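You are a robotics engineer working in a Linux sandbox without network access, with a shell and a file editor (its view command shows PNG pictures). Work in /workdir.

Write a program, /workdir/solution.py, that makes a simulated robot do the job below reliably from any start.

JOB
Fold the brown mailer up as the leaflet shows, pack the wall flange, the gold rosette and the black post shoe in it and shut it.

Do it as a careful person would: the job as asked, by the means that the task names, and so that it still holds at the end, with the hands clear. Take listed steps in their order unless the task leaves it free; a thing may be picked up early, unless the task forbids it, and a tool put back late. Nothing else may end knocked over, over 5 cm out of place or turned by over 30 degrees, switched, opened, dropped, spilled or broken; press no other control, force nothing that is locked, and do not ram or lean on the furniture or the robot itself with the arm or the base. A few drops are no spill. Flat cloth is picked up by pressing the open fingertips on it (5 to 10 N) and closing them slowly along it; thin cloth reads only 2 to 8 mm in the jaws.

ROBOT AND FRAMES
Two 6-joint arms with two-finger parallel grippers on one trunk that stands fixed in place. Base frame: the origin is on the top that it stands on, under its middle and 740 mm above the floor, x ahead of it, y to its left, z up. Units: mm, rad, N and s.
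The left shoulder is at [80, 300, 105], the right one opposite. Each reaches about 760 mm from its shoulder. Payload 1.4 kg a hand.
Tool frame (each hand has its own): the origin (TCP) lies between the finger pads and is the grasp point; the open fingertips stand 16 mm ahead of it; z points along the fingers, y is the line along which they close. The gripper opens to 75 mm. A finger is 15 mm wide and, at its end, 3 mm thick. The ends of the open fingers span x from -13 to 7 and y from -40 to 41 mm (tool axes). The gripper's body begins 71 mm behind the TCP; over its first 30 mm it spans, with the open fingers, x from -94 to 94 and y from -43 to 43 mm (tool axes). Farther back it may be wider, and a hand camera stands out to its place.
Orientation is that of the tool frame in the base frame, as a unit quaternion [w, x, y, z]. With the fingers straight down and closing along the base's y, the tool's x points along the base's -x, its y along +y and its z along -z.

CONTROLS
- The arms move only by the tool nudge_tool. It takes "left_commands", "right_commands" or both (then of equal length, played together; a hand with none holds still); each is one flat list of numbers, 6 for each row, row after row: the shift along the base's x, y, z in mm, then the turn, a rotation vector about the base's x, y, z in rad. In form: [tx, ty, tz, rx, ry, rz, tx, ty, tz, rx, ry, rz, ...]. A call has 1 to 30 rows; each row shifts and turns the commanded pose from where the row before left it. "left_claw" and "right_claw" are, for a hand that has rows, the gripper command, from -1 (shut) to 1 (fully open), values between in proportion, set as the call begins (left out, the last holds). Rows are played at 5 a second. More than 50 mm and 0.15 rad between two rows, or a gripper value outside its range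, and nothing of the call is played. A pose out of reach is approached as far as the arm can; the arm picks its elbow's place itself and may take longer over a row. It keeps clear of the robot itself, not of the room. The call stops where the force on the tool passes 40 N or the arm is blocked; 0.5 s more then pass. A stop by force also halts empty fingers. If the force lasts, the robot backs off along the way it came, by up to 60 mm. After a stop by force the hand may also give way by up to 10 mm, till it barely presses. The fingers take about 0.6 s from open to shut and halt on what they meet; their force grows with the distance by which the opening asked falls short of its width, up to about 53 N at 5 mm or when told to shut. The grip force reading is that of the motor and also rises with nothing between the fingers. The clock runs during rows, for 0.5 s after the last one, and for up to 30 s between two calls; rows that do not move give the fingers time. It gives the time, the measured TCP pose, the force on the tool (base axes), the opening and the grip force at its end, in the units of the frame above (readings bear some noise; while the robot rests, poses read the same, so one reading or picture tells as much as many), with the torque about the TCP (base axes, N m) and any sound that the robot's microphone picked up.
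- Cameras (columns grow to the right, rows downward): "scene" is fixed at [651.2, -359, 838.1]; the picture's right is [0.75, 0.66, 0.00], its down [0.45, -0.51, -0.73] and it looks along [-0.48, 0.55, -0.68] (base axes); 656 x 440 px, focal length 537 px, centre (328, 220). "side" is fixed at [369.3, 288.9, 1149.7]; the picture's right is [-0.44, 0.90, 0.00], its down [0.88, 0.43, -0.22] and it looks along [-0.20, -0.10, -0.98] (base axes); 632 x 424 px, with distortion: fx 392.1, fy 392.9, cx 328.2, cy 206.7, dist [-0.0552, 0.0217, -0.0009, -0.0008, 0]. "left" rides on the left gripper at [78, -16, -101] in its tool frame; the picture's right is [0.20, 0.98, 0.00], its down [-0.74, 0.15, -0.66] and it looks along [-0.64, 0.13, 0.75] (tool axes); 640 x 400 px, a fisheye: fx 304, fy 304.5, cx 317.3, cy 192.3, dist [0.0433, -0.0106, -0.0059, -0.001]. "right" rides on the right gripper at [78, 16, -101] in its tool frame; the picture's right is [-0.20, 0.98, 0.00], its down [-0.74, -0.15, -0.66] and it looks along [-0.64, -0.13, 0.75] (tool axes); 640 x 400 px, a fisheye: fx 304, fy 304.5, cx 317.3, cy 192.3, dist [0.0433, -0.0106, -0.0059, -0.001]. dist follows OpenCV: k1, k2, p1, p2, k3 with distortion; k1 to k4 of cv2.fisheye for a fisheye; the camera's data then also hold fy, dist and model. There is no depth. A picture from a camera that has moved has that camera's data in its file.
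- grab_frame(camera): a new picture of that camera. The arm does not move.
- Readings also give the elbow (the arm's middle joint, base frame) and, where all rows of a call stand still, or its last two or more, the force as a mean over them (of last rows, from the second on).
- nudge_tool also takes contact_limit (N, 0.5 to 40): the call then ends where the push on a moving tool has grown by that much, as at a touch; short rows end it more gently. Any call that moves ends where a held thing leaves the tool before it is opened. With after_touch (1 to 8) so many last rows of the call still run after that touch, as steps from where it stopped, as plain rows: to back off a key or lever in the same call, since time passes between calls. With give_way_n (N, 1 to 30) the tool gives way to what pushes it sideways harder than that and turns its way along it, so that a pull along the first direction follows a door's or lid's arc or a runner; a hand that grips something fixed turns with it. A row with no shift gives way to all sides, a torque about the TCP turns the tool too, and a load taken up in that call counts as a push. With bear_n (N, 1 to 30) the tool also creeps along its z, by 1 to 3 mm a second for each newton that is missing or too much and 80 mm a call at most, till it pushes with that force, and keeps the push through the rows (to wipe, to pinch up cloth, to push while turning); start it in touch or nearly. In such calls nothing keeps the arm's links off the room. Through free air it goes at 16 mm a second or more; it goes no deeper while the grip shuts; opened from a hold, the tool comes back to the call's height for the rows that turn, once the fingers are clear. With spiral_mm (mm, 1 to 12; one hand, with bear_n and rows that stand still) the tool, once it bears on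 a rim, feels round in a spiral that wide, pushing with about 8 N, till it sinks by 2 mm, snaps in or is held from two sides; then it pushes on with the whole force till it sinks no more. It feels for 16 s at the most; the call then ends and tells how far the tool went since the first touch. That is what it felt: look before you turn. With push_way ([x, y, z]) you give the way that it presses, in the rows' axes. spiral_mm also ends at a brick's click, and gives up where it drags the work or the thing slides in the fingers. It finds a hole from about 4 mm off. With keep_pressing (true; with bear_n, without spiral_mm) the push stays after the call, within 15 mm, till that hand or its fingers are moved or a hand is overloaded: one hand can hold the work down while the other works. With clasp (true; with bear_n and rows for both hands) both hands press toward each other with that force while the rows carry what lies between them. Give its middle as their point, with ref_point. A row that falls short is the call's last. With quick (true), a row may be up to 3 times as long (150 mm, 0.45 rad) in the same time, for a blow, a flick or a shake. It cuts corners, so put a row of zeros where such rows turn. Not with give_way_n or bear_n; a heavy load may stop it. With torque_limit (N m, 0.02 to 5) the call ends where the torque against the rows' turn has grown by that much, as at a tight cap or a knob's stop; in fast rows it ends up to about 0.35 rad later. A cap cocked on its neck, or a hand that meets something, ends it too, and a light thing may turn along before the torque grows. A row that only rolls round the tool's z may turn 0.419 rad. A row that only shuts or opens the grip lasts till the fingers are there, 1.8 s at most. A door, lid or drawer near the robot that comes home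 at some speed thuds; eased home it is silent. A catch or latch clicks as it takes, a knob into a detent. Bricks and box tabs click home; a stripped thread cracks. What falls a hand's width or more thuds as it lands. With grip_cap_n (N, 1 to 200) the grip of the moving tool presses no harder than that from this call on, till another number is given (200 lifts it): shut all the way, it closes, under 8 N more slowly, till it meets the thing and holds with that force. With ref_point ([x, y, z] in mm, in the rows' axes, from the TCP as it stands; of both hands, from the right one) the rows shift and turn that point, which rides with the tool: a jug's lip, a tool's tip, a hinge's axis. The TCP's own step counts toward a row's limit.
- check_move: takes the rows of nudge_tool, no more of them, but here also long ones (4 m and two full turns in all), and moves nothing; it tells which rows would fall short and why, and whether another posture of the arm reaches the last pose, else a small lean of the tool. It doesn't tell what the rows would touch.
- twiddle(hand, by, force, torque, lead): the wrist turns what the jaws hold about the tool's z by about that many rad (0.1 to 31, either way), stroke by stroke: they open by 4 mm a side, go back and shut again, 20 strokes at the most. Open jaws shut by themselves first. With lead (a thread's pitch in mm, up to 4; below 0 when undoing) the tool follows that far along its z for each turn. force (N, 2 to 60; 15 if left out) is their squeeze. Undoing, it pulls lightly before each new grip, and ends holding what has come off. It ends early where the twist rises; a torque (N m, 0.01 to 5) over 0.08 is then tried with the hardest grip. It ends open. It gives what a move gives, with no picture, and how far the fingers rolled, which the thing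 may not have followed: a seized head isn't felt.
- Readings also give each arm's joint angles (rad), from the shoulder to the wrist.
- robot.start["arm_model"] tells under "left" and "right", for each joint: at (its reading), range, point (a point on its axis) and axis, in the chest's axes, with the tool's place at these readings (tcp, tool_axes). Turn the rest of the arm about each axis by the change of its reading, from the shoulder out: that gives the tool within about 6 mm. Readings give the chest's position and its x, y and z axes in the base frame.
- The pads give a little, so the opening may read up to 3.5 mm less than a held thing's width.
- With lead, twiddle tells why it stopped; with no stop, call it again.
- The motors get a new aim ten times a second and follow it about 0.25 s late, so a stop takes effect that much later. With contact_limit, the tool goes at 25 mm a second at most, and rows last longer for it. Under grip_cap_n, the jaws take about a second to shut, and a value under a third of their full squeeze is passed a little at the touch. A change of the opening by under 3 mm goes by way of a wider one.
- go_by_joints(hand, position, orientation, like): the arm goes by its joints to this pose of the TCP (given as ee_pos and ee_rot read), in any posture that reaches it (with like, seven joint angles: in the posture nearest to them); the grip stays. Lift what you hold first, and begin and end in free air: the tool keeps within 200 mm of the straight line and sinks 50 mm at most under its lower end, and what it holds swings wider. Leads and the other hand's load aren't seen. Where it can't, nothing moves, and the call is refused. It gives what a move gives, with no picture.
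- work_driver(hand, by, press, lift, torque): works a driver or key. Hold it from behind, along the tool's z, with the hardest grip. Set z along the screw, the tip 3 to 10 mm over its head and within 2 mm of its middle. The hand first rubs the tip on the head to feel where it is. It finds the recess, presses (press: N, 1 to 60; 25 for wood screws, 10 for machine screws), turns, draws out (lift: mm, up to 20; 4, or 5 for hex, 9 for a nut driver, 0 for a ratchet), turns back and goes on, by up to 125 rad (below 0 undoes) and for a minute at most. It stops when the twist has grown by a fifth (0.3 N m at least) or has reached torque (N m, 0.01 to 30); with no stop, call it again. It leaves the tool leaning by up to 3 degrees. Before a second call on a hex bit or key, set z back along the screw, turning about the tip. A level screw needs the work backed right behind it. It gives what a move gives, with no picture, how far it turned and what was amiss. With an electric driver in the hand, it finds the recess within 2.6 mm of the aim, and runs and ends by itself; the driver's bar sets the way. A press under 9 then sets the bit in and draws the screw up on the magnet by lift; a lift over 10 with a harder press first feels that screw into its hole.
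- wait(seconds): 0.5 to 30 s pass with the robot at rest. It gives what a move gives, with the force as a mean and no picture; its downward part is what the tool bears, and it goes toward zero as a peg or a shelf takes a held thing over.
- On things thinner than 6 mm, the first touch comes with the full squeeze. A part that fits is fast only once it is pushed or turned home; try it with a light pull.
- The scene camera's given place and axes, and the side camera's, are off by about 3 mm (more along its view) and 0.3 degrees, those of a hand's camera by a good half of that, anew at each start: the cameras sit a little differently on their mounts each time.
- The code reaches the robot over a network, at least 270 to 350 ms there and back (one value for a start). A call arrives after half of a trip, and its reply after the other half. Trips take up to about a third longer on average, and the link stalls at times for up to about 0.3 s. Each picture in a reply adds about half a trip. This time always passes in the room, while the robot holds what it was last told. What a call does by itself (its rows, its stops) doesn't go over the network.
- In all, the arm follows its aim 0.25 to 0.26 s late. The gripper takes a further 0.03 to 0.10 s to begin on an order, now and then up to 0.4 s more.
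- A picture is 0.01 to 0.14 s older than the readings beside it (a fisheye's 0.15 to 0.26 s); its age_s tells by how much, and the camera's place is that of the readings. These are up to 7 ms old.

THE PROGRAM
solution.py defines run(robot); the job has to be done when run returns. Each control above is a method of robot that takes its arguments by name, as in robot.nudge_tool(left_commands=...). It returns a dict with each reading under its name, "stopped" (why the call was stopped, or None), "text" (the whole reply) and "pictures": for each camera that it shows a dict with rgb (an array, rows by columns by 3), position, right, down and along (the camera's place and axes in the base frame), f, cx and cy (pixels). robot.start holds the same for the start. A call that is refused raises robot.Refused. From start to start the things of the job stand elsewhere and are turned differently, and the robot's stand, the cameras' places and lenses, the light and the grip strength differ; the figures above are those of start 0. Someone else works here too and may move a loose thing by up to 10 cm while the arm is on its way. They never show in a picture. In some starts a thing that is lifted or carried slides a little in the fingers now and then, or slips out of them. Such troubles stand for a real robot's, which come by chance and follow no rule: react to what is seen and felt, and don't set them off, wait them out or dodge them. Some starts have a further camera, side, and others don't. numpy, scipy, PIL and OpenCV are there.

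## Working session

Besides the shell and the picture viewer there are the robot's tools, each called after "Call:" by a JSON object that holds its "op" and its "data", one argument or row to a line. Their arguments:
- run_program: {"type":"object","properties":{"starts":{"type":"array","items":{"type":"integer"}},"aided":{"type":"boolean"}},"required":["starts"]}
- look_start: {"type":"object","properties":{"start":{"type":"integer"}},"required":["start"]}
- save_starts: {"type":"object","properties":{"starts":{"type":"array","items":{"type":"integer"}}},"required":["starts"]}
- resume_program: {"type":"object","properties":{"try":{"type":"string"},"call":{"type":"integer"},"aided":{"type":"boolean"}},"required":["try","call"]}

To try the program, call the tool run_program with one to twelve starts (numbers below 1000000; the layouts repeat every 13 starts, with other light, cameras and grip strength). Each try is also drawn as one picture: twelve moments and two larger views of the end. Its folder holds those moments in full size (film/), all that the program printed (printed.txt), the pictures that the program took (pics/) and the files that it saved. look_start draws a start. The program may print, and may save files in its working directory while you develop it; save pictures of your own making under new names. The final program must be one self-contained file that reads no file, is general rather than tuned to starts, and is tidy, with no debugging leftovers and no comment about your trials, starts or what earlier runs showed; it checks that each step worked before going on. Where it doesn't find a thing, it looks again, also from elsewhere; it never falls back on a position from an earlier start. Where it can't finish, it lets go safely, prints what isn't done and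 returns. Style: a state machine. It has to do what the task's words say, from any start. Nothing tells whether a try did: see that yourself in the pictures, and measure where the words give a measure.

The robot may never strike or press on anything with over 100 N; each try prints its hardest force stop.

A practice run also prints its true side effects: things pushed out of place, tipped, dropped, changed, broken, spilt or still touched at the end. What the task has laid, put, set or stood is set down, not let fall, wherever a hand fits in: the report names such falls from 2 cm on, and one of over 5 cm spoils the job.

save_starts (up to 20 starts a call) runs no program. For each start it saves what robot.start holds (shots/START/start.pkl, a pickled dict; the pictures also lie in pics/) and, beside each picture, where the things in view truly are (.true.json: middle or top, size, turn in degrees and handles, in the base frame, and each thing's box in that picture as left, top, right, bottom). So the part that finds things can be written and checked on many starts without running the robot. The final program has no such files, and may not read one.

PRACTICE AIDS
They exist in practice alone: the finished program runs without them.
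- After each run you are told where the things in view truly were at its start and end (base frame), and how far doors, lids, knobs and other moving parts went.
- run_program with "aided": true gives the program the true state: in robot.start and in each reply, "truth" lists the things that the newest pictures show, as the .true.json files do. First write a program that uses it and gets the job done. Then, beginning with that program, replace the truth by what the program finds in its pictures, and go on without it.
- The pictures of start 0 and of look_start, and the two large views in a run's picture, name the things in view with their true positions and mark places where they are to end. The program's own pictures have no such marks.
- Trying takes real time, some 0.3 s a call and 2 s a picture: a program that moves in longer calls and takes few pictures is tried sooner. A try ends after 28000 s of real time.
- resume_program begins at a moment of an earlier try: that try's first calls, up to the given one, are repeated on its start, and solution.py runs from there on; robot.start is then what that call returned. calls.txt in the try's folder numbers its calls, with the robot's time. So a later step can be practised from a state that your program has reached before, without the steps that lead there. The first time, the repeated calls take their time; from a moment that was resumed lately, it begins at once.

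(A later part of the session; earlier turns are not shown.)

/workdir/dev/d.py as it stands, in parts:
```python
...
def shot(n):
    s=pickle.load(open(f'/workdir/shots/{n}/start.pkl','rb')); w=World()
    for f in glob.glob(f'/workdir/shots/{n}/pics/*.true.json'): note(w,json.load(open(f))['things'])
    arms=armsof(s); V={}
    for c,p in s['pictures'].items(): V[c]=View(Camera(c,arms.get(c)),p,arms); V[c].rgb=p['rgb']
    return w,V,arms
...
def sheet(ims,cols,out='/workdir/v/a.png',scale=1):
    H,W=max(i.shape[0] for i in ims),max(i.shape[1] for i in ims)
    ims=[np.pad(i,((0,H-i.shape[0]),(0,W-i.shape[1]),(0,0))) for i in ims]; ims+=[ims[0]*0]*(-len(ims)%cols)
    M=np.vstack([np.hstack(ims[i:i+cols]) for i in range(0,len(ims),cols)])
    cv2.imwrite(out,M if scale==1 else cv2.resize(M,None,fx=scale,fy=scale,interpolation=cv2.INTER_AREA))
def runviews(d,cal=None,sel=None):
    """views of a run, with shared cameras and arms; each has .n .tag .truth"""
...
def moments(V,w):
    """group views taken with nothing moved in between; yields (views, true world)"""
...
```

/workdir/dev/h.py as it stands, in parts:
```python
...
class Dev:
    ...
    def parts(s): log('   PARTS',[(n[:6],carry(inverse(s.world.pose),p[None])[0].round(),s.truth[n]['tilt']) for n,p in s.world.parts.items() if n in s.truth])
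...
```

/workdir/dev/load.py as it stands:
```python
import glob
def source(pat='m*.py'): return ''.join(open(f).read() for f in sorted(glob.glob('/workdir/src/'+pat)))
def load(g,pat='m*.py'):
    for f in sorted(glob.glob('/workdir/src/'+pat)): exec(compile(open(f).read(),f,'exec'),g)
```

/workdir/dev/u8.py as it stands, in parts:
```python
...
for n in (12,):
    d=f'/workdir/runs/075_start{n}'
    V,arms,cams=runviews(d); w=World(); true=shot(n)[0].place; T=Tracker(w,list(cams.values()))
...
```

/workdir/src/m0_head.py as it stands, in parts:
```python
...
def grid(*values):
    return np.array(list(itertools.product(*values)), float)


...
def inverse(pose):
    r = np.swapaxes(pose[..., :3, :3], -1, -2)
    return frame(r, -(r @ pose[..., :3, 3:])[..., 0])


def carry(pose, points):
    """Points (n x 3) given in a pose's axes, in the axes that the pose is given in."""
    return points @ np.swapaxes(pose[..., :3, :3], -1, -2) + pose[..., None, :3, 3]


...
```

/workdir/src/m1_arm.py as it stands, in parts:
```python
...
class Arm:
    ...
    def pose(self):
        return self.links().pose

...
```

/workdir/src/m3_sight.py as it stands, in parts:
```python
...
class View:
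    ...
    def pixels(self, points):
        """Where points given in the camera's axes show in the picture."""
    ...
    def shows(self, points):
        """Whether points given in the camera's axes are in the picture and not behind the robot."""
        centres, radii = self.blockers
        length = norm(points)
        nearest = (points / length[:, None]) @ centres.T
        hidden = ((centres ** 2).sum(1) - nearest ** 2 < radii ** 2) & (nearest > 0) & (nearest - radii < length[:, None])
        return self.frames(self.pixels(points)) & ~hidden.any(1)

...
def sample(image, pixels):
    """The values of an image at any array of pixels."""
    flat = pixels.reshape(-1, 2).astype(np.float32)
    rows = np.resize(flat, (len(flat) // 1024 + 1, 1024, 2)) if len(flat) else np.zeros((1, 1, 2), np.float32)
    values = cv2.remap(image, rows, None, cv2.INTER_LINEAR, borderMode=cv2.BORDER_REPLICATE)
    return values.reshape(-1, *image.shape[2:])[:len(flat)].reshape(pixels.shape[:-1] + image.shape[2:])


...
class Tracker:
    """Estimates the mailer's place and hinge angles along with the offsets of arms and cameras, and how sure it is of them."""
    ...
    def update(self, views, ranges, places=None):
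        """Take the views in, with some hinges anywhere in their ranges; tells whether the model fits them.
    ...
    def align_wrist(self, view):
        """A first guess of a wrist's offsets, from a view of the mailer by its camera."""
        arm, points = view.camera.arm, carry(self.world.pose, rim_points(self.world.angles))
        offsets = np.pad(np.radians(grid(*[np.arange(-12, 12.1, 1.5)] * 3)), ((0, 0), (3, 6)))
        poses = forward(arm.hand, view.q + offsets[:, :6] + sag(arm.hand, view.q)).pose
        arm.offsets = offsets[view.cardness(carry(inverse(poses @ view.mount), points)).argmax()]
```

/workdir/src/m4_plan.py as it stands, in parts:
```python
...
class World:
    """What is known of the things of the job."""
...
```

```bash
cd /workdir/dev; python3 u8.py | sed -E 's/ +/ /g; s/\[ /[/g; s/True/+/g' | cut -c1-100 | paste - - - 
```

```text
12 + [2.7 6.6 360.5] [[487.7 441.1]]	 + [200.7 180.3] + [160.1 123.6] + [188.2 145.9] + [169.1 147.7] + [172.4 142.2] + [168.3 140.2] + [	 [1.6 3.2 360.2] 6.713326692581177
 left [-0.4 0.1 -0.2 0. -1.7 2.9] [2. 6. -0.7 0.1 0. 0. ] [0.1 0.9 0.5 -0.1 -0. -0. ]	 right [0.4 -0. 0.1 -1.2 1.7 3.4] [-2.7 3.4 -0.7 -0. -0.2 0. ] [0.4 0.2 0.5 -0.1 0. 0. ]	045 5 r c + [133. 83.] [2.9 2.4 0.3] 
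045 13 r moved + [120. 95.] [2. 3.3 -0.1] Lw=-4	045 17 l c + [134. 95.] [2.9 1. -0.1] Lw=-3	045 25 l moved + [139. 119.] [2.9 0.9 -0.7] 
045 29 r c + [101. 72.] [1.8 2.9 -0.3] 	045 39 r f + [88. 59.] [2.2 2.3 -0.7] 	045 43 r c + [106. 81.] [1.1 1.8 -0.2] 
045 53 r f + [125. 51.] [3. 1.5 -0.6] 	045 58 l c + [152. 82.] [0.4 2.2 -0.7] 	045 68 l f + [150. 131.] [1.4 2.5 0. ] 
045 73 r c + [213. 156.] [0.6 1.8 0.1] 	045 83 r f + [174. 155.] [0.4 3.6 0.2] 	045 89 l c + [144. 125.] [1. 2.2 0.2] 
045 97 l moved + [148. 110.] [0.7 2.7 -0.2] 	045 100 l c + [146. 107.] [1.1 3.3 -0.1] 	045 108 l moved + [141. 95.] [1.5 3.1 0.1] 
045 112 r c + [147. 121.] [1.8 3.6 0.3] 	045 122 r f + [163. 121.] [2.8 2.1 0.3] 	045 128 l c + [169. 114.] [3. 1.8 0.3] 
045 138 l f + [164. 117.] [1.4 2.5 -0.6] 	045 142 l c + [172. 141.] [1. 3.3 -0.7] 	045 146 l f + [188. 158.] [0.7 3.9 -0.5] 
045 151 r c + [174. 139.] [1.2 2.9 -0.4] RBe=4	045 168 r f + [170. 134.] [-0. 1.7 0.1] RBe=3	045 172 r c + [176. 145.] [1.5 1.4 0. ] RBe=4
045 189 r f + [214. 120.] [3. 2.3 -0.2] 	050 3 l a False [0. 0.] [3.6 -3.8 -1.8] 	050 6 l c + [154. 79.] [0.8 1.8 -0.3] 
050 14 l moved + [157. 77.] [1.5 4.1 -0.7] 	050 18 r c + [152. 79.] [0.5 4. -0.5] 	050 23 l c + [199. 125.] [-1.9 3. 0.1] 
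050 34 l f + [211. 140.] [-0.6 2.3 0.5] 	050 38 r c + [84. 61.] [-1. 2.4 0.1] 	050 43 l c + [190. 76.] [-1.1 1.8 0. ] Ro=3
050 56 l f + [306. 204.] [0.6 2.3 0.3] 	050 60 r c + [126. 63.] [0.4 2.6 -0.1] 	050 70 r f + [67. 31.] [1. 3.6 -0.4] 
050 74 l c + [170. 92.] [-1.5 2.3 0.4] 	050 79 r c + [208. 117.] [-0.7 2.4 0.5] 	050 90 r f + [233. 129.] [1.3 3.3 -0. ] 
050 94 l c + [89. 62.] [-0.2 3.6 0.3] Lo=4 Li=-3	050 99 r c + [203. 118.] [-0.8 3.8 0.1] Lo=4 Li=-3	050 112 r f + [346. 261.] [0.5 2.3 -0. ] 
050 116 l c + [137. 74.] [-1.6 1.4 0.3] 	050 126 l f + [93. 40.] [0.5 3.6 0.1] 	063 2 l a + [93. 38.] [0.5 3.6 0.1] 
063 4 l c + [219. 87.] [0.8 2.8 -0.4] 	063 13 r c False [205. -124.] [-4.2 6.8 -2.4] back=-43	063 39 rl f + [295. 215.] [-1. 2.1 -0.2] Rt=-4 Ri=4
063 46 r c + [144. 105.] [-0.3 1.4 -0.1] Rt=-4 Ri=5	063 53 l c + [150. 139.] [-0.2 1. -0.4] Rt=-3	063 72 lr f + [327. 291.] [1.1 2. -0.4] Rt=-3 Lo=3
065 4 r c + [128. 121.] [1.1 4.3 0.8] 	065 11 r c + [201. 108.] [3.4 2.2 -0.4] 	065 18 r f + [194. 108.] [2. 2.3 -0.1] 
065 22 r c False [0. 0.] [2. 2.3 -0.1] 	065 28 r c + [206. 102.] [2.9 1.3 -0.3] 	065 35 r f + [202. 103.] [2.5 1.6 -0.1] 
065 40 r c False [0. 0.] [2.5 1.6 -0.1] 	065 46 r c + [246. 143.] [2.4 2.3 0. ] Li=-3	065 53 r f + [250. 133.] [3.3 1.9 -0.1] 
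073 5 r c + [31. 30.] [-2.5 -2.6 0.4] 	073 17 r f + [146. 148.] [2. 2.7 -1.2] 	073 21 r c + [147. 138.] [1.5 3.7 -0.8] 
073 35 r f + [218. 167.] [0.5 -0.6 0.6] 	073 41 l c + [184. 201.] [-1.6 -0.4 0.3] 	073 55 l f + [241. 227.] [-1.6 1.8 -0.5] 
073 59 r c + [131. 100.] [0.7 3.2 -0.3] 	073 62 l c + [172. 148.] [1.2 1.7 -0.3] 	073 71 rl f + [202. 134.] [3.3 2.4 -0.1] back=3
073 76 lr w + [201. 131.] [3.3 2.5 0. ] back=4 Lt=-3	073 81 r c + [208. 167.] [2.1 3.8 -0.2] back=4 Lt=-3	073 86 l c + [75. 45.] [1.3 4. -0.3] Lt=-3
073 109 lr f + [303. 253.] [2.3 3.5 -0. ] Lo=4	 left [-0.5 0.4 -0.3 0.3 -1.8 2.4] [2.9 6.5 -0.1 0.3 -0.2 0. ] [0.6 0.4 0.8 0.1 -0. -0.1]	 right [0.4 0.2 -0. -1. 1.9 3.3] [-4. 3.2 0.9 0.1 -0.2 0. ] [0.9 -0.1 1.3 -0.1 0. -0. ]
```

```bash
cd /workdir; cat > dev/u9.py <<'E'
from d import *
R={n:[] for n in PARTS}
def ring(v,name,at,d):
    p=PARTS[name]; u=np.c_[cos(np.arange(0,360,22.5)),sin(np.arange(0,360,22.5)),np.zeros(16)]; far=u@(v.pose[:3,3]-at)<0
    P=[carry(inverse(v.pose),at+(p.width/2+k)*u+10*far[:,None]*EZ) for k in(-d,d)]; ok=v.shows(P[0])&v.shows(P[1])
    a,b=(sample(v.shades,v.pixels(x)) for x in P); return (a-b)[ok],a[ok]
for n in list(range(26)):
    w,V,arms=shot(n)
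    for c in('scene','side'):
        for name,at in w.parts.items():
            d,a=ring(V[c],name,at,7)
            if len(d)>12: R[name].append(np.median(d,0))
for name in R: print(name,len(R[name]),np.percentile(R[name],(5,25,50,75,95),0).T.round(2).tolist())
G=grid(range(40,300,16),range(-330,331,16),range(0,360,6)); ims=[]
def calib(n):
    V,arms,cams=runviews(f'/workdir/runs/075_start{n}'); w=World(); T=Tracker(w,list(cams.values())); T.update(V[:2],{},G); first=set()
    for v in V[2:]:
        if v.tag=='parts': continue
        if v.camera.name not in first: T.align_wrist(v); first.add(v.camera.name)
        T.update([v],{})
    g=(w.place-shot(n)[0].place)[:2]
    for a in arms.values(): a.offsets[6:8]-=g
    cal={h:a.offsets for h,a in arms.items()}; cal.update({'cam'+c:k.offsets for c,k in cams.items()}); pickle.dump(cal,open(f'caln{n}.pkl','wb'))
    return V,cal
def rep(v,parts,tag):
    for name,at in parts.items():
        d,a=ring(v,name,at,5)
        if len(d)>8:
            print(tag,name[:6],len(d),np.percentile(d,(15,50,85),0).T.round(2).tolist(),np.median(a,0))
            u=v.pixels(carry(inverse(v.pose),at[None]+8*EZ))[0]; ims.append(cv2.resize(cv2.getRectSubPix(v.rgb[:,:,::-1].copy(),(100,100),tuple(u)),None,fx=2,fy=2,interpolation=cv2.INTER_CUBIC))
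for n in (0,3,8,12):
    V,cal=calib(n); rep(V[-1],shot(n)[0].parts,n)
V,_,_=runviews(glob.glob('/workdir/runs/065_*')[0],cal); w=World()
for g,t,seen in moments(V,w):
    if g[0].n in(35,53): rep(g[0],{k:p for k,p in t.parts.items() if p[2]<9},g[0].n)
sheet(ims,8)
E
cd dev; python3 u9.py
```

```text
wall flange 38 [[-0.48, -0.42, -0.36, -0.3, -0.14], [-0.04, -0.03, -0.02, -0.01, 0.0], [-0.16, -0.12, -0.1, -0.07, -0.02]]
gold rosette 42 [[-0.71, -0.61, -0.54, -0.41, -0.24], [0.15, 0.31, 0.41, 0.46, 0.51], [0.32, 0.58, 0.68, 0.79, 0.87]]
black post shoe 42 [[-1.69, -1.53, -1.38, -1.03, -0.42], [-0.09, -0.06, -0.03, -0.02, 0.0], [-0.15, -0.09, -0.03, 0.02, 0.11]]
0 wall f 16 [[-0.44, -0.31, -0.16], [-0.07, -0.04, -0.01], [-0.16, -0.13, -0.06]] [4.4 0.1 0.2]
0 gold r 16 [[-0.65, -0.55, -0.4], [0.45, 0.5, 0.53], [0.78, 0.82, 0.88]] [4.5 0.6 1.2]
0 black  13 [[-1.5, -1.34, -1.23], [-0.12, -0.08, -0.01], [-0.24, -0.08, 0.08]] [3.5 0.  0.2]
3 wall f 12 [[-0.88, -0.48, -0.25], [-0.05, -0.02, 0.02], [-0.19, -0.16, 0.05]] [3.9 0.1 0.2]
3 gold r 16 [[-0.63, -0.19, 0.6], [0.4, 0.52, 0.61], [0.56, 0.84, 0.95]] [3.8 0.7 1.2]
3 black  10 [[-1.47, -1.14, -1.01], [-0.15, -0.1, -0.05], [-0.26, -0.21, -0.18]] [ 3.  -0.   0.1]
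8 gold r 16 [[-0.59, -0.43, 0.23], [0.28, 0.51, 0.58], [0.16, 0.78, 0.89]] [4.5 0.6 1.2]
8 black  10 [[-1.34, -1.0, -0.87], [-0.11, -0.01, 0.05], [-0.21, 0.06, 0.09]] [4.  0.1 0.5]
12 wall f 16 [[-0.51, -0.16, 0.3], [-0.07, -0.04, -0.01], [-0.34, -0.16, -0.13]] [4.6 0.1 0.3]
12 gold r 16 [[-0.71, -0.36, 0.03], [0.49, 0.55, 0.59], [0.75, 0.84, 0.95]] [4.2 0.7 1.4]
12 black  16 [[-1.5, -1.31, -1.1], [-0.12, -0.09, -0.03], [-0.21, -0.15, 0.06]] [3.5 0.  0.3]
35 wall f 16 [[-0.44, -0.27, 0.46], [-0.03, 0.02, 0.05], [-0.01, 0.07, 0.1]] [4.4 0.1 0.7]
35 gold r 11 [[-0.62, -0.06, 0.03], [0.6, 0.66, 0.78], [1.06, 1.12, 1.3]] [4.  0.8 1.7]
53 wall f 16 [[-0.1, 0.02, 0.66], [-0.03, 0.02, 0.05], [-0.01, 0.05, 0.1]] [4.5 0.1 0.6]
53 gold r 16 [[-0.54, -0.22, 0.29], [0.6, 0.71, 0.78], [1.04, 1.18, 1.26]] [4.2 0.8 1.8]
53 black  16 [[-1.28, -0.68, -0.01], [-0.14, -0.07, -0.0], [-0.41, -0.07, 0.0]] [3.7 0.  0.5]
```

View /workdir/v/a.png

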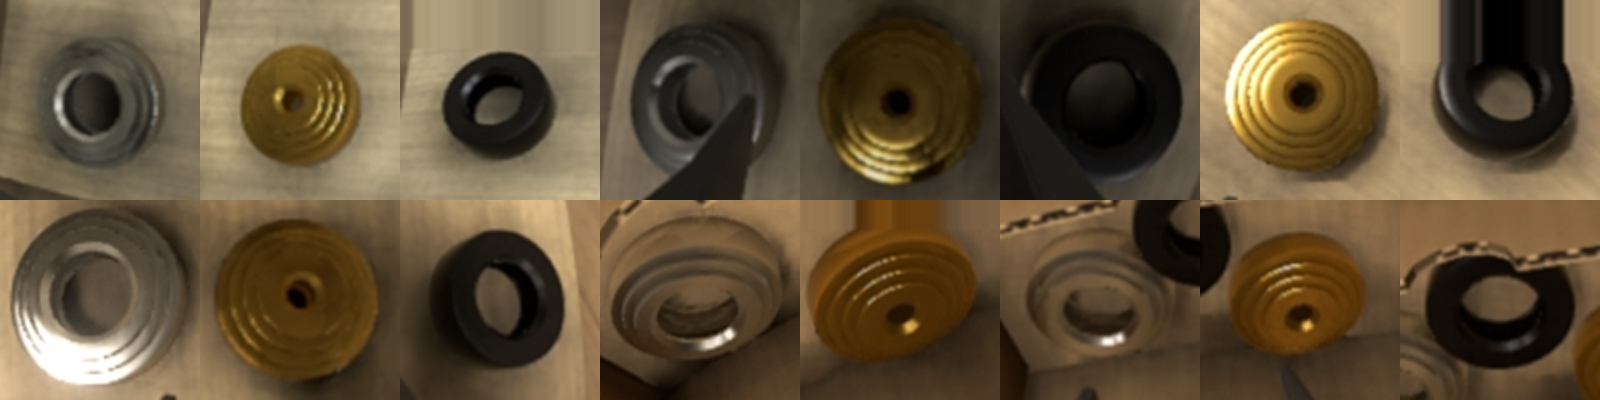

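```bash
cd /workdir; wc -l src/*.py dev/{d,h,h2,load,t11,seq,u8,u9}.py; cat src/m0_head.py src/m1_arm.py src/m2_mailer.py
```

```text
   126 src/m0_head.py
   177 src/m1_arm.py
   106 src/m2_mailer.py
   378 src/m3_sight.py
   273 src/m4_plan.py
   153 src/m5_body.py
    42 src/m5_eyes.py
   653 src/m6_ops.py
    72 dev/d.py
   133 dev/h.py
    17 dev/h2.py
     4 dev/load.py
    17 dev/t11.py
    23 dev/seq.py
    27 dev/u8.py
    36 dev/u9.py
  2237 total
"""Fold a roll-end mailer, pack three fittings in it and shut it.

Lengths are in mm, angles in degrees (joint angles in rad). A pose is a 4 x 4 matrix. A hand's pose
is that of the point midway between its fingertips, with the tool's axes.
"""
import itertools
import re
from dataclasses import dataclass, field, replace
from functools import cached_property

import cv2
import numpy as np
from scipy.linalg import block_diag
from scipy.spatial.transform import Rotation

LEFT, RIGHT = "left", "right"
HANDS = (LEFT, RIGHT)
SIGN = {LEFT: 1.0, RIGHT: -1.0}
OTHER = {LEFT: RIGHT, RIGHT: LEFT}
EX, EY, EZ = np.eye(3)


class Setback(Exception):
    """A step did not go as planned; it may be tried again after a new look."""


class GiveUp(Exception):
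    """The job cannot be finished."""


# ------------------------------------------------------------------------------------ geometry

def sin(angle):
    return np.sin(np.radians(angle))


def cos(angle):
    return np.cos(np.radians(angle))


def wrap(angle):
    return (angle + 180) % 360 - 180


def vec(*values):
    return np.array(values, float)


def norm(v):
    return np.linalg.norm(v, axis=-1)


def grid(*values):
    return np.array(list(itertools.product(*values)), float)


def rotation(axis, radians):
    """Rotation matrices about one unit axis, for any array of angles."""
    k = np.cross(np.eye(3), axis)
    a = np.asarray(radians, float)[..., None, None]
    return np.eye(3) + np.sin(a) * k + (1 - np.cos(a)) * (k @ k)


def rotvec(matrix):
    return Rotation.from_matrix(matrix).as_rotvec()


def frame(axes, origin):
    axes, origin = np.asarray(axes, float), np.asarray(origin, float)
    out = np.zeros(np.broadcast_shapes(axes.shape[:-2], origin.shape[:-1]) + (4, 4))
    out[..., :3, :3], out[..., :3, 3], out[..., 3, 3] = axes, origin, 1
    return out


def shift(offset):
    return frame(np.eye(3), offset)


def turn(axis, angle, about=(0, 0, 0)):
    """A turn about the line along axis through the point about."""
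    r = rotation(axis, np.radians(angle))
    return frame(r, about - r @ np.asarray(about, float))


def twist(values):
    """The pose for a shift and a rotation vector, given as six numbers."""
    return frame(Rotation.from_rotvec(values[3:], degrees=True).as_matrix(), values[:3])


def inverse(pose):
    r = np.swapaxes(pose[..., :3, :3], -1, -2)
    return frame(r, -(r @ pose[..., :3, 3:])[..., 0])


def carry(pose, points):
    """Points (n x 3) given in a pose's axes, in the axes that the pose is given in."""
    return points @ np.swapaxes(pose[..., :3, :3], -1, -2) + pose[..., None, :3, 3]


def on_table(place):
    """The pose of a place (x, y, yaw) on the table."""
    place = np.asarray(place, float)
    return frame(rotation(EZ, np.radians(place[..., 2])), place * (1, 1, 0))


def blend(a, b, steps):
    """Poses on the straight way from a (left out) to b."""
    t = np.arange(1, steps + 1)[:, None] / steps
    spin = Rotation.from_rotvec(t * rotvec(b[:3, :3] @ a[:3, :3].T)).as_matrix()
    return list(frame(spin @ a[:3, :3], a[:3, 3] + t * (b[:3, 3] - a[:3, 3])))


def hand_at(point, up, camera, tilt=0):
    """The hand with its fingertips at point and its wrist along up, then tilted towards its camera."""
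    return frame(np.stack([camera, np.cross(camera, up), -up], 1), point) @ turn(EY, -tilt)


def cylinder_gap(points, centre, radius, top):
    out = np.hypot(points[..., 0] - centre[0], points[..., 1] - centre[1]) - radius
    over = points[..., 2] - top
    return np.hypot(np.maximum(out, 0), np.maximum(over, 0)) + np.minimum(np.maximum(out, over), 0)


def block_gap(points, pose, half):
    d = np.abs((points - pose[:3, 3]) @ pose[:3, :3]) - half
    return norm(np.maximum(d, 0)) + np.minimum(d.max(-1), 0)


# ---------------------------------------------------------------------------------------- arms

JOINT_LOW = vec(-2.58309, -1.53589, 0.03491, -1.53589, 0.03491, -2.05949)
JOINT_HIGH = vec(3.01942, 2.05949, 3.05433, 1.53589, 3.10669, 2.05949)
STIFFNESS = vec(80, 80, 80, 10, 10, 10) * 1000          # N mm / rad
SAG = np.radians([0, 0.065, 0.065, 0.45, 0.45, 0])      # give beyond the encoders, per N m of weight
TRUNK_LEAN = vec(0, 0, 0, 0, -0.7, 0)
UPPER_ARM, FOREARM, WRIST = 264.0, vec(245, 0, 60), 74.0
TCP_TO_TIPS = shift((-3, 0, 16))
WRIST_TO_TIPS = vec(41, 0, 182.3)
TOOL_AXES = np.array([[0, 0, 1.0], [0, 1, 0], [-1, 0, 0]])

# Spheres (x, distance from the pad, height over the tips, radius) that fill a finger and the rest of the hand.
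FINGER = np.array([(3, 4, 14, 4), (-6, 4, 14, 4), (4, 6, 26, 6.5), (-8, 6, 26, 6.5), (-20, 5, 26, 5),
                   (2, 9, 38, 9), (-15, 9, 38, 9), (-34, 7, 38, 7), (-1, 12, 52, 12), (-24, 12, 52, 12),
                   (-45, 11, 52, 11), (-62, 9, 54, 9), (-4, 15, 66, 15), (-30, 15, 66, 15), (-55, 14, 66, 14),
                   (-82, 12, 68, 12)], float)
PALM = np.array([(x, y, 86, 13) for x in (0, -27, -54, -81) for y in (-32, -11, 11, 32)]
                + [(-41, 0, d, 30) for d in (115, 145)]
                + [(-78, 0, 106, 14), (15, -4, 131, 9), (35, -7, 131, 9), (55, -11, 130, 9), (91, -16, 122, 22)], float)
# The corners of the larger shape that the controller keeps clear of the robot itself.
GUARDED = np.array([(13, 42, -6), (3, -48, -8), (-117, 42, -106), (0, 75, -86), (-69, 72, -77), (-128, -30, -94),
                    (10, -68, -83), (-71, -83, -93), (103, -19, -146), (78, -26, -91), (-82, -16, -136),
                    (35, -16, -164), (-41, 0, -46)], float)
GUARD_RADII = np.array([16] * len(GUARDED) + [40] + [48] * 9, np.float32)      # then the wrist and the links


@dataclass
class Links:
    """Points on the joints' axes, from the shoulder out, the axes themselves and the hand's pose."""
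    points: list
    axes: list
    pose: np.ndarray


def forward(hand, q):
    s = SIGN[hand]
    q = np.asarray(q, float)
    base = vec(60, 300 * s, 105) + 0 * q[..., :3]
    r1 = rotation(EZ, -s * q[..., 0])
    r2 = r1 @ rotation(EY, q[..., 1])
    r3 = r2 @ rotation(EY, q[..., 2] - np.pi / 2)
    r4 = r3 @ rotation(EY, q[..., 3])
    r5 = r4 @ rotation(EZ, s * (q[..., 4] - np.pi / 2))
    tool = r5 @ rotation(EX, -s * q[..., 5]) @ TOOL_AXES
    shoulder = base + 20 * r1[..., 0]
    elbow = shoulder + UPPER_ARM * r2[..., 2]
    knuckle = elbow + r3 @ FOREARM
    wrist = knuckle + WRIST * r4[..., 0]
    across = r1[..., 1]
    return Links([base, shoulder, elbow, knuckle, wrist, wrist],
                 [-s * r1[..., 2], across, across, across, s * r4[..., 2], -s * r5[..., 0]],
                 frame(tool, wrist + tool @ WRIST_TO_TIPS))


def backward(hand, pose):
    """Joint angles for a pose, and by how many degrees the arm falls short of being stretched or folded."""
    s = SIGN[hand]
    tool = pose[..., :3, :3]
    d = pose[..., :3, 3] - tool @ WRIST_TO_TIPS - vec(60, 300 * s, 105)
    heading = np.arctan2(d[..., 1], d[..., 0])
    local = rotation(EZ, -heading) @ tool
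    swing = np.arcsin(np.clip(local[..., 1, 2], -1, 1))
    pitch = (np.arctan2(-local[..., 2, 2], local[..., 0, 2]) + np.pi / 2) % (2 * np.pi) - np.pi / 2
    out = np.hypot(d[..., 0], d[..., 1]) - 20 - WRIST * np.cos(pitch)
    rise = d[..., 2] + WRIST * np.sin(pitch)
    fore = norm(FOREARM)
    c = (out ** 2 + rise ** 2 - UPPER_ARM ** 2 - fore ** 2) / (2 * UPPER_ARM * fore)
    bend = np.arccos(np.clip(c, -1, 1))
    q2 = np.arctan2(out, rise) - np.arctan2(fore * np.sin(bend), UPPER_ARM + fore * np.cos(bend))
    q3 = bend + np.arctan2(FOREARM[2], FOREARM[0])
    roll = rotation(EZ, -swing) @ rotation(EY, -pitch) @ local @ TOOL_AXES.T
    q = np.stack([-s * heading, q2, q3, pitch - q2 - q3 + np.pi / 2, np.pi / 2 + s * swing,
                  -s * np.arctan2(roll[..., 2, 1], roll[..., 1, 1])], -1)
    return q, 100 * (0.93 - np.abs(c))


def joint_margin(q):
    return np.degrees(np.minimum(q - JOINT_LOW, JOINT_HIGH - q).min(-1))


def joint_torques(links, force, point):
    return np.stack([(np.cross(point - p, force) * a).sum(-1) for p, a in zip(links.points, links.axes)], -1)


def sag(hand, q):
    links = forward(hand, q)
    _, shoulder, elbow, knuckle, wrist, _ = links.points
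    centre = links.pose[..., :3, 3] - 106 * links.pose[..., :3, 2]
    masses = ((1.2, (shoulder + elbow) / 2), (1.0, (elbow + knuckle) / 2), (0.45, (knuckle + wrist) / 2),
              (0.4, wrist), (0.7, centre))
    return SAG * sum(joint_torques(links, -9.81e-3 * mass * EZ, point) * (np.arange(6) <= i + 1)
                     for i, (mass, point) in enumerate(masses))


def hand_spheres(hand, opening):
    """Centres, in the hand's axes, and radii."""
    fingers = [FINGER[:, :3] * (1, s, -1) + (0, s * opening / 2, 0) for s in (1, -1)]
    return (np.vstack(fingers + [PALM[:, :3] * (1, SIGN[hand], -1)]),
            np.concatenate([FINGER[:, 3], FINGER[:, 3], PALM[:, 3]]))


def along(a, b, fractions):
    return a[..., None, :] + (b - a)[..., None, :] * np.asarray(fractions, float)[:, None]


def arm_spheres(hand, links, opening, loaded):
    _, shoulder, elbow, knuckle, wrist, _ = links.points
    centres, radii = hand_spheres(hand, opening)
    if loaded:
        centres, radii = np.vstack([centres, -5 * EZ]), np.append(radii, opening / 2)
    parts = [carry(links.pose, centres), along(wrist, knuckle, (0, 0.5, 1)),
             along(knuckle, elbow, np.arange(1, 7) / 6), along(elbow, shoulder, np.arange(1, 7) / 6)]
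    return np.concatenate(parts, -2), np.concatenate([radii, [38] * 3, [33] * 6, [42] * 6])


def guarded_points(hand, links):
    _, shoulder, elbow, knuckle, wrist, _ = links.points
    return np.concatenate([carry(links.pose, GUARDED * (1, SIGN[hand], 1)), wrist[..., None, :],
                           along(knuckle, elbow, np.arange(5) / 5), along(elbow, shoulder, np.arange(4) / 4)], -2)


def body_gap(hand, links):
    """How far the arm is from where the controller stops it short of the robot's own body."""
    points = guarded_points(hand, links)
    own = points[..., :len(GUARDED) + 1, :]
    shoulder, upper = links.points[1][..., None, :], (links.points[2] - links.points[1])[..., None, :]
    t = np.clip(((own - shoulder) * upper).sum(-1, keepdims=True) / UPPER_ARM ** 2, 0, 1)
    return np.minimum.reduce([(cylinder_gap(points, (0, 0), 8, 1e4) - GUARD_RADII).min(-1),
                              cylinder_gap(points, (0, 0), 50, 85).min(-1),
                              cylinder_gap(own, (30, 300), 92, 137).min(-1),
                              cylinder_gap(own, (30, -300), 92, 137).min(-1),
                              norm(own - shoulder - t * upper).min(-1) - 47])


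def arms_gap(a, b):
    """The same between the guarded points of two arms."""
    square = (a * a).sum(-1)[..., :, None] + (b * b).sum(-1)[..., None, :] - 2 * a @ np.swapaxes(b, -1, -2)
    return (np.sqrt(np.maximum(square, 0)) - GUARD_RADII - GUARD_RADII[:, None]).min((-1, -2))


class Arm:
    """One arm, with the offsets between what its motors read and where it truly is."""
    doubt = np.r_[np.radians([0.6, 0.6, 0.6, 4, 3, 3]), 18, 12, 4, 0.5, 0.5, 0.1]
    drift = np.r_[np.radians([0.02, 0.02, 0.02, 0.08, 0.08, 0.08]), 0.3, 0.3, 0.3, 0, 0, 0]

    def __init__(self, hand):
        self.hand = hand
        self.offsets = np.zeros(12)     # six joints, then the mount's shift and turn
        self.aim = None                 # the joint angles last commanded
        self.q = None                   # the joint angles last read
        self.opening = 75.0
        self.loaded = False             # whether it carries a part
        self.force = np.zeros(3)

    @property
    def mount(self):
        base = shift((60, 300 * SIGN[self.hand], 105))
        return base @ twist(self.offsets[6:] + TRUNK_LEAN) @ inverse(base)

    def links(self, q=None):
        q, mount = self.q if q is None else q, self.mount
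        links = forward(self.hand, q + self.offsets[:6] + sag(self.hand, q))
        return Links([p @ mount[:3, :3].T + mount[:3, 3] for p in links.points], [a @ mount[:3, :3].T for a in links.axes],
                     mount @ links.pose)

    @property
    def pose(self):
        return self.links().pose

    def solve(self, pose):
        """Motor angles that truly bring the hand to pose, and their margin in degrees."""
        q, slack = backward(self.hand, inverse(self.mount) @ pose)
        q = q - self.offsets[:6] - sag(self.hand, q)
        return q, np.minimum(slack, joint_margin(q))


# -------------------------------------------------------------------------------------- mailer
# The mailer's own axes: the origin is under the middle of its base, y points to the lid, z up.

CARD = 3.0


@dataclass
class Panel:
    """A convex piece of the blank, hinged to its parent; out points from the hinge across the piece."""
    parent: str
    hinge: np.ndarray
    out: np.ndarray
    outline: np.ndarray

    def __post_init__(self):
        self.hinge, self.out = vec(*self.hinge, CARD / 2), vec(*self.out, 0)
        self.axis = np.cross(self.out, EZ)
        ring = np.array(self.outline, float)
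        edges = np.roll(ring, -1, 0) - ring
        if (ring[:, 0] * edges[:, 1] - ring[:, 1] * edges[:, 0]).sum() < 0:
            ring = ring[::-1]
            edges = np.roll(ring, -1, 0) - ring
        self.outline = ring
        self.normals = edges[:, ::-1] * (1, -1) / norm(edges)[:, None]
        self.reach = (self.normals * ring).sum(1)

    def beyond(self, points):
        """How far points of the flat blank lie outside the outline."""
        return (points[..., :2] @ self.normals.T - self.reach).max(-1)


def cut_blank():
    def strip(half, near, far):
        return [(-half, near), (half, near), (half, far), (-half, far)]

    tuck = [(82.5, 237.3), (82.5, 281), (79.8, 291), (72.5, 298.3), (62.5, 301)]
    panels = {"base": Panel("", (0, 0), (0, 1), strip(98.2, -56.5, 56.5)),
              "front": Panel("base", (0, -56.5), (0, -1), strip(95, -56.5, -127)),
              "back": Panel("base", (0, 56.5), (0, 1), strip(95, 56.5, 127.5)),
              "lid": Panel("back", (0, 127.5), (0, 1), strip(87, 127.5, 237.3)),
              "tuck": Panel("lid", (0, 237.3), (0, 1), tuck + [(-x, y) for x, y in tuck[::-1]])}
    ear = np.array([(95, 59.5), (143, 59.5), (147, 63), (147, 108.5), (123, 123.5), (95, 125.5)])
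    wing = np.array([(87, 130.5), (97, 132), (108, 136.5), (120, 144), (127, 150), (140, 165), (149, 177.5),
                     (149, 208), (87, 229.5)])
    for s in (1, -1):
        def side(parent, near, far, half_near, half_far):
            return Panel(parent, (s * near, 0), (s, 0), [(s * near, -half_near), (s * far, -half_far),
                                                         (s * far, half_far), (s * near, half_near)])

        panels["front ear", s] = Panel("front", (s * 95, -86), (s, 0), ear * (s, -1))
        panels["back ear", s] = Panel("back", (s * 95, 86), (s, 0), ear * (s, 1))
        panels["wing", s] = Panel("lid", (s * 87, 193), (s, 0), wing * (s, 1))
        panels["outer", s] = side("base", 98.2, 169.2, 57.5, 57.5)
        panels["top", s] = side(("outer", s), 169.2, 176, 53, 53)
        panels["inner", s] = side(("top", s), 176, 245, 53, 48)
    return panels


PANELS = cut_blank()
HINGES = [name for name in PANELS if name != "base"]


def kind(name):
    return name if isinstance(name, str) else name[0]


def unfold(angles):
    """For each panel, the pose that takes it from the flat blank to where these hinge angles put it."""
    poses = {"base": np.eye(4)}
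    for name in HINGES:
        panel = PANELS[name]
        poses[name] = poses[panel.parent] @ turn(panel.axis, angles[name], panel.hinge)
    return poses


def card_gap(angles, centres, radii, skip=()):
    """The least gap between spheres, given in the mailer's axes, and its panels."""
    gap = np.full(centres.shape[:-2], 1e3)
    for name, pose in unfold(angles).items():
        if name not in skip:
            local = (centres - pose[:3, 3]) @ pose[:3, :3]
            apart = np.hypot(np.maximum(PANELS[name].beyond(local), 0), local[..., 2] - CARD / 2)
            gap = np.minimum(gap, (apart - radii).min(-1) - CARD / 2)
    return gap


def card_points(angles):
    """Points along all edges of the mailer, in its own axes."""
    points = []
    for name, pose in unfold(angles).items():
        ring = PANELS[name].outline
        for a, b in zip(ring, np.roll(ring, -1, 0)):
            n = int(norm(b - a) // 45) + 1
            points.append(carry(pose, along(vec(*a, CARD / 2), vec(*b, CARD / 2), np.arange(n) / n)))
    return np.vstack(points)


def set_after(held):
    """The angle to which a crease springs back after being held at an angle."""
    return 0.63 * (held - 8)


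def held_for(rest):
    return rest / 0.63 + 8
```

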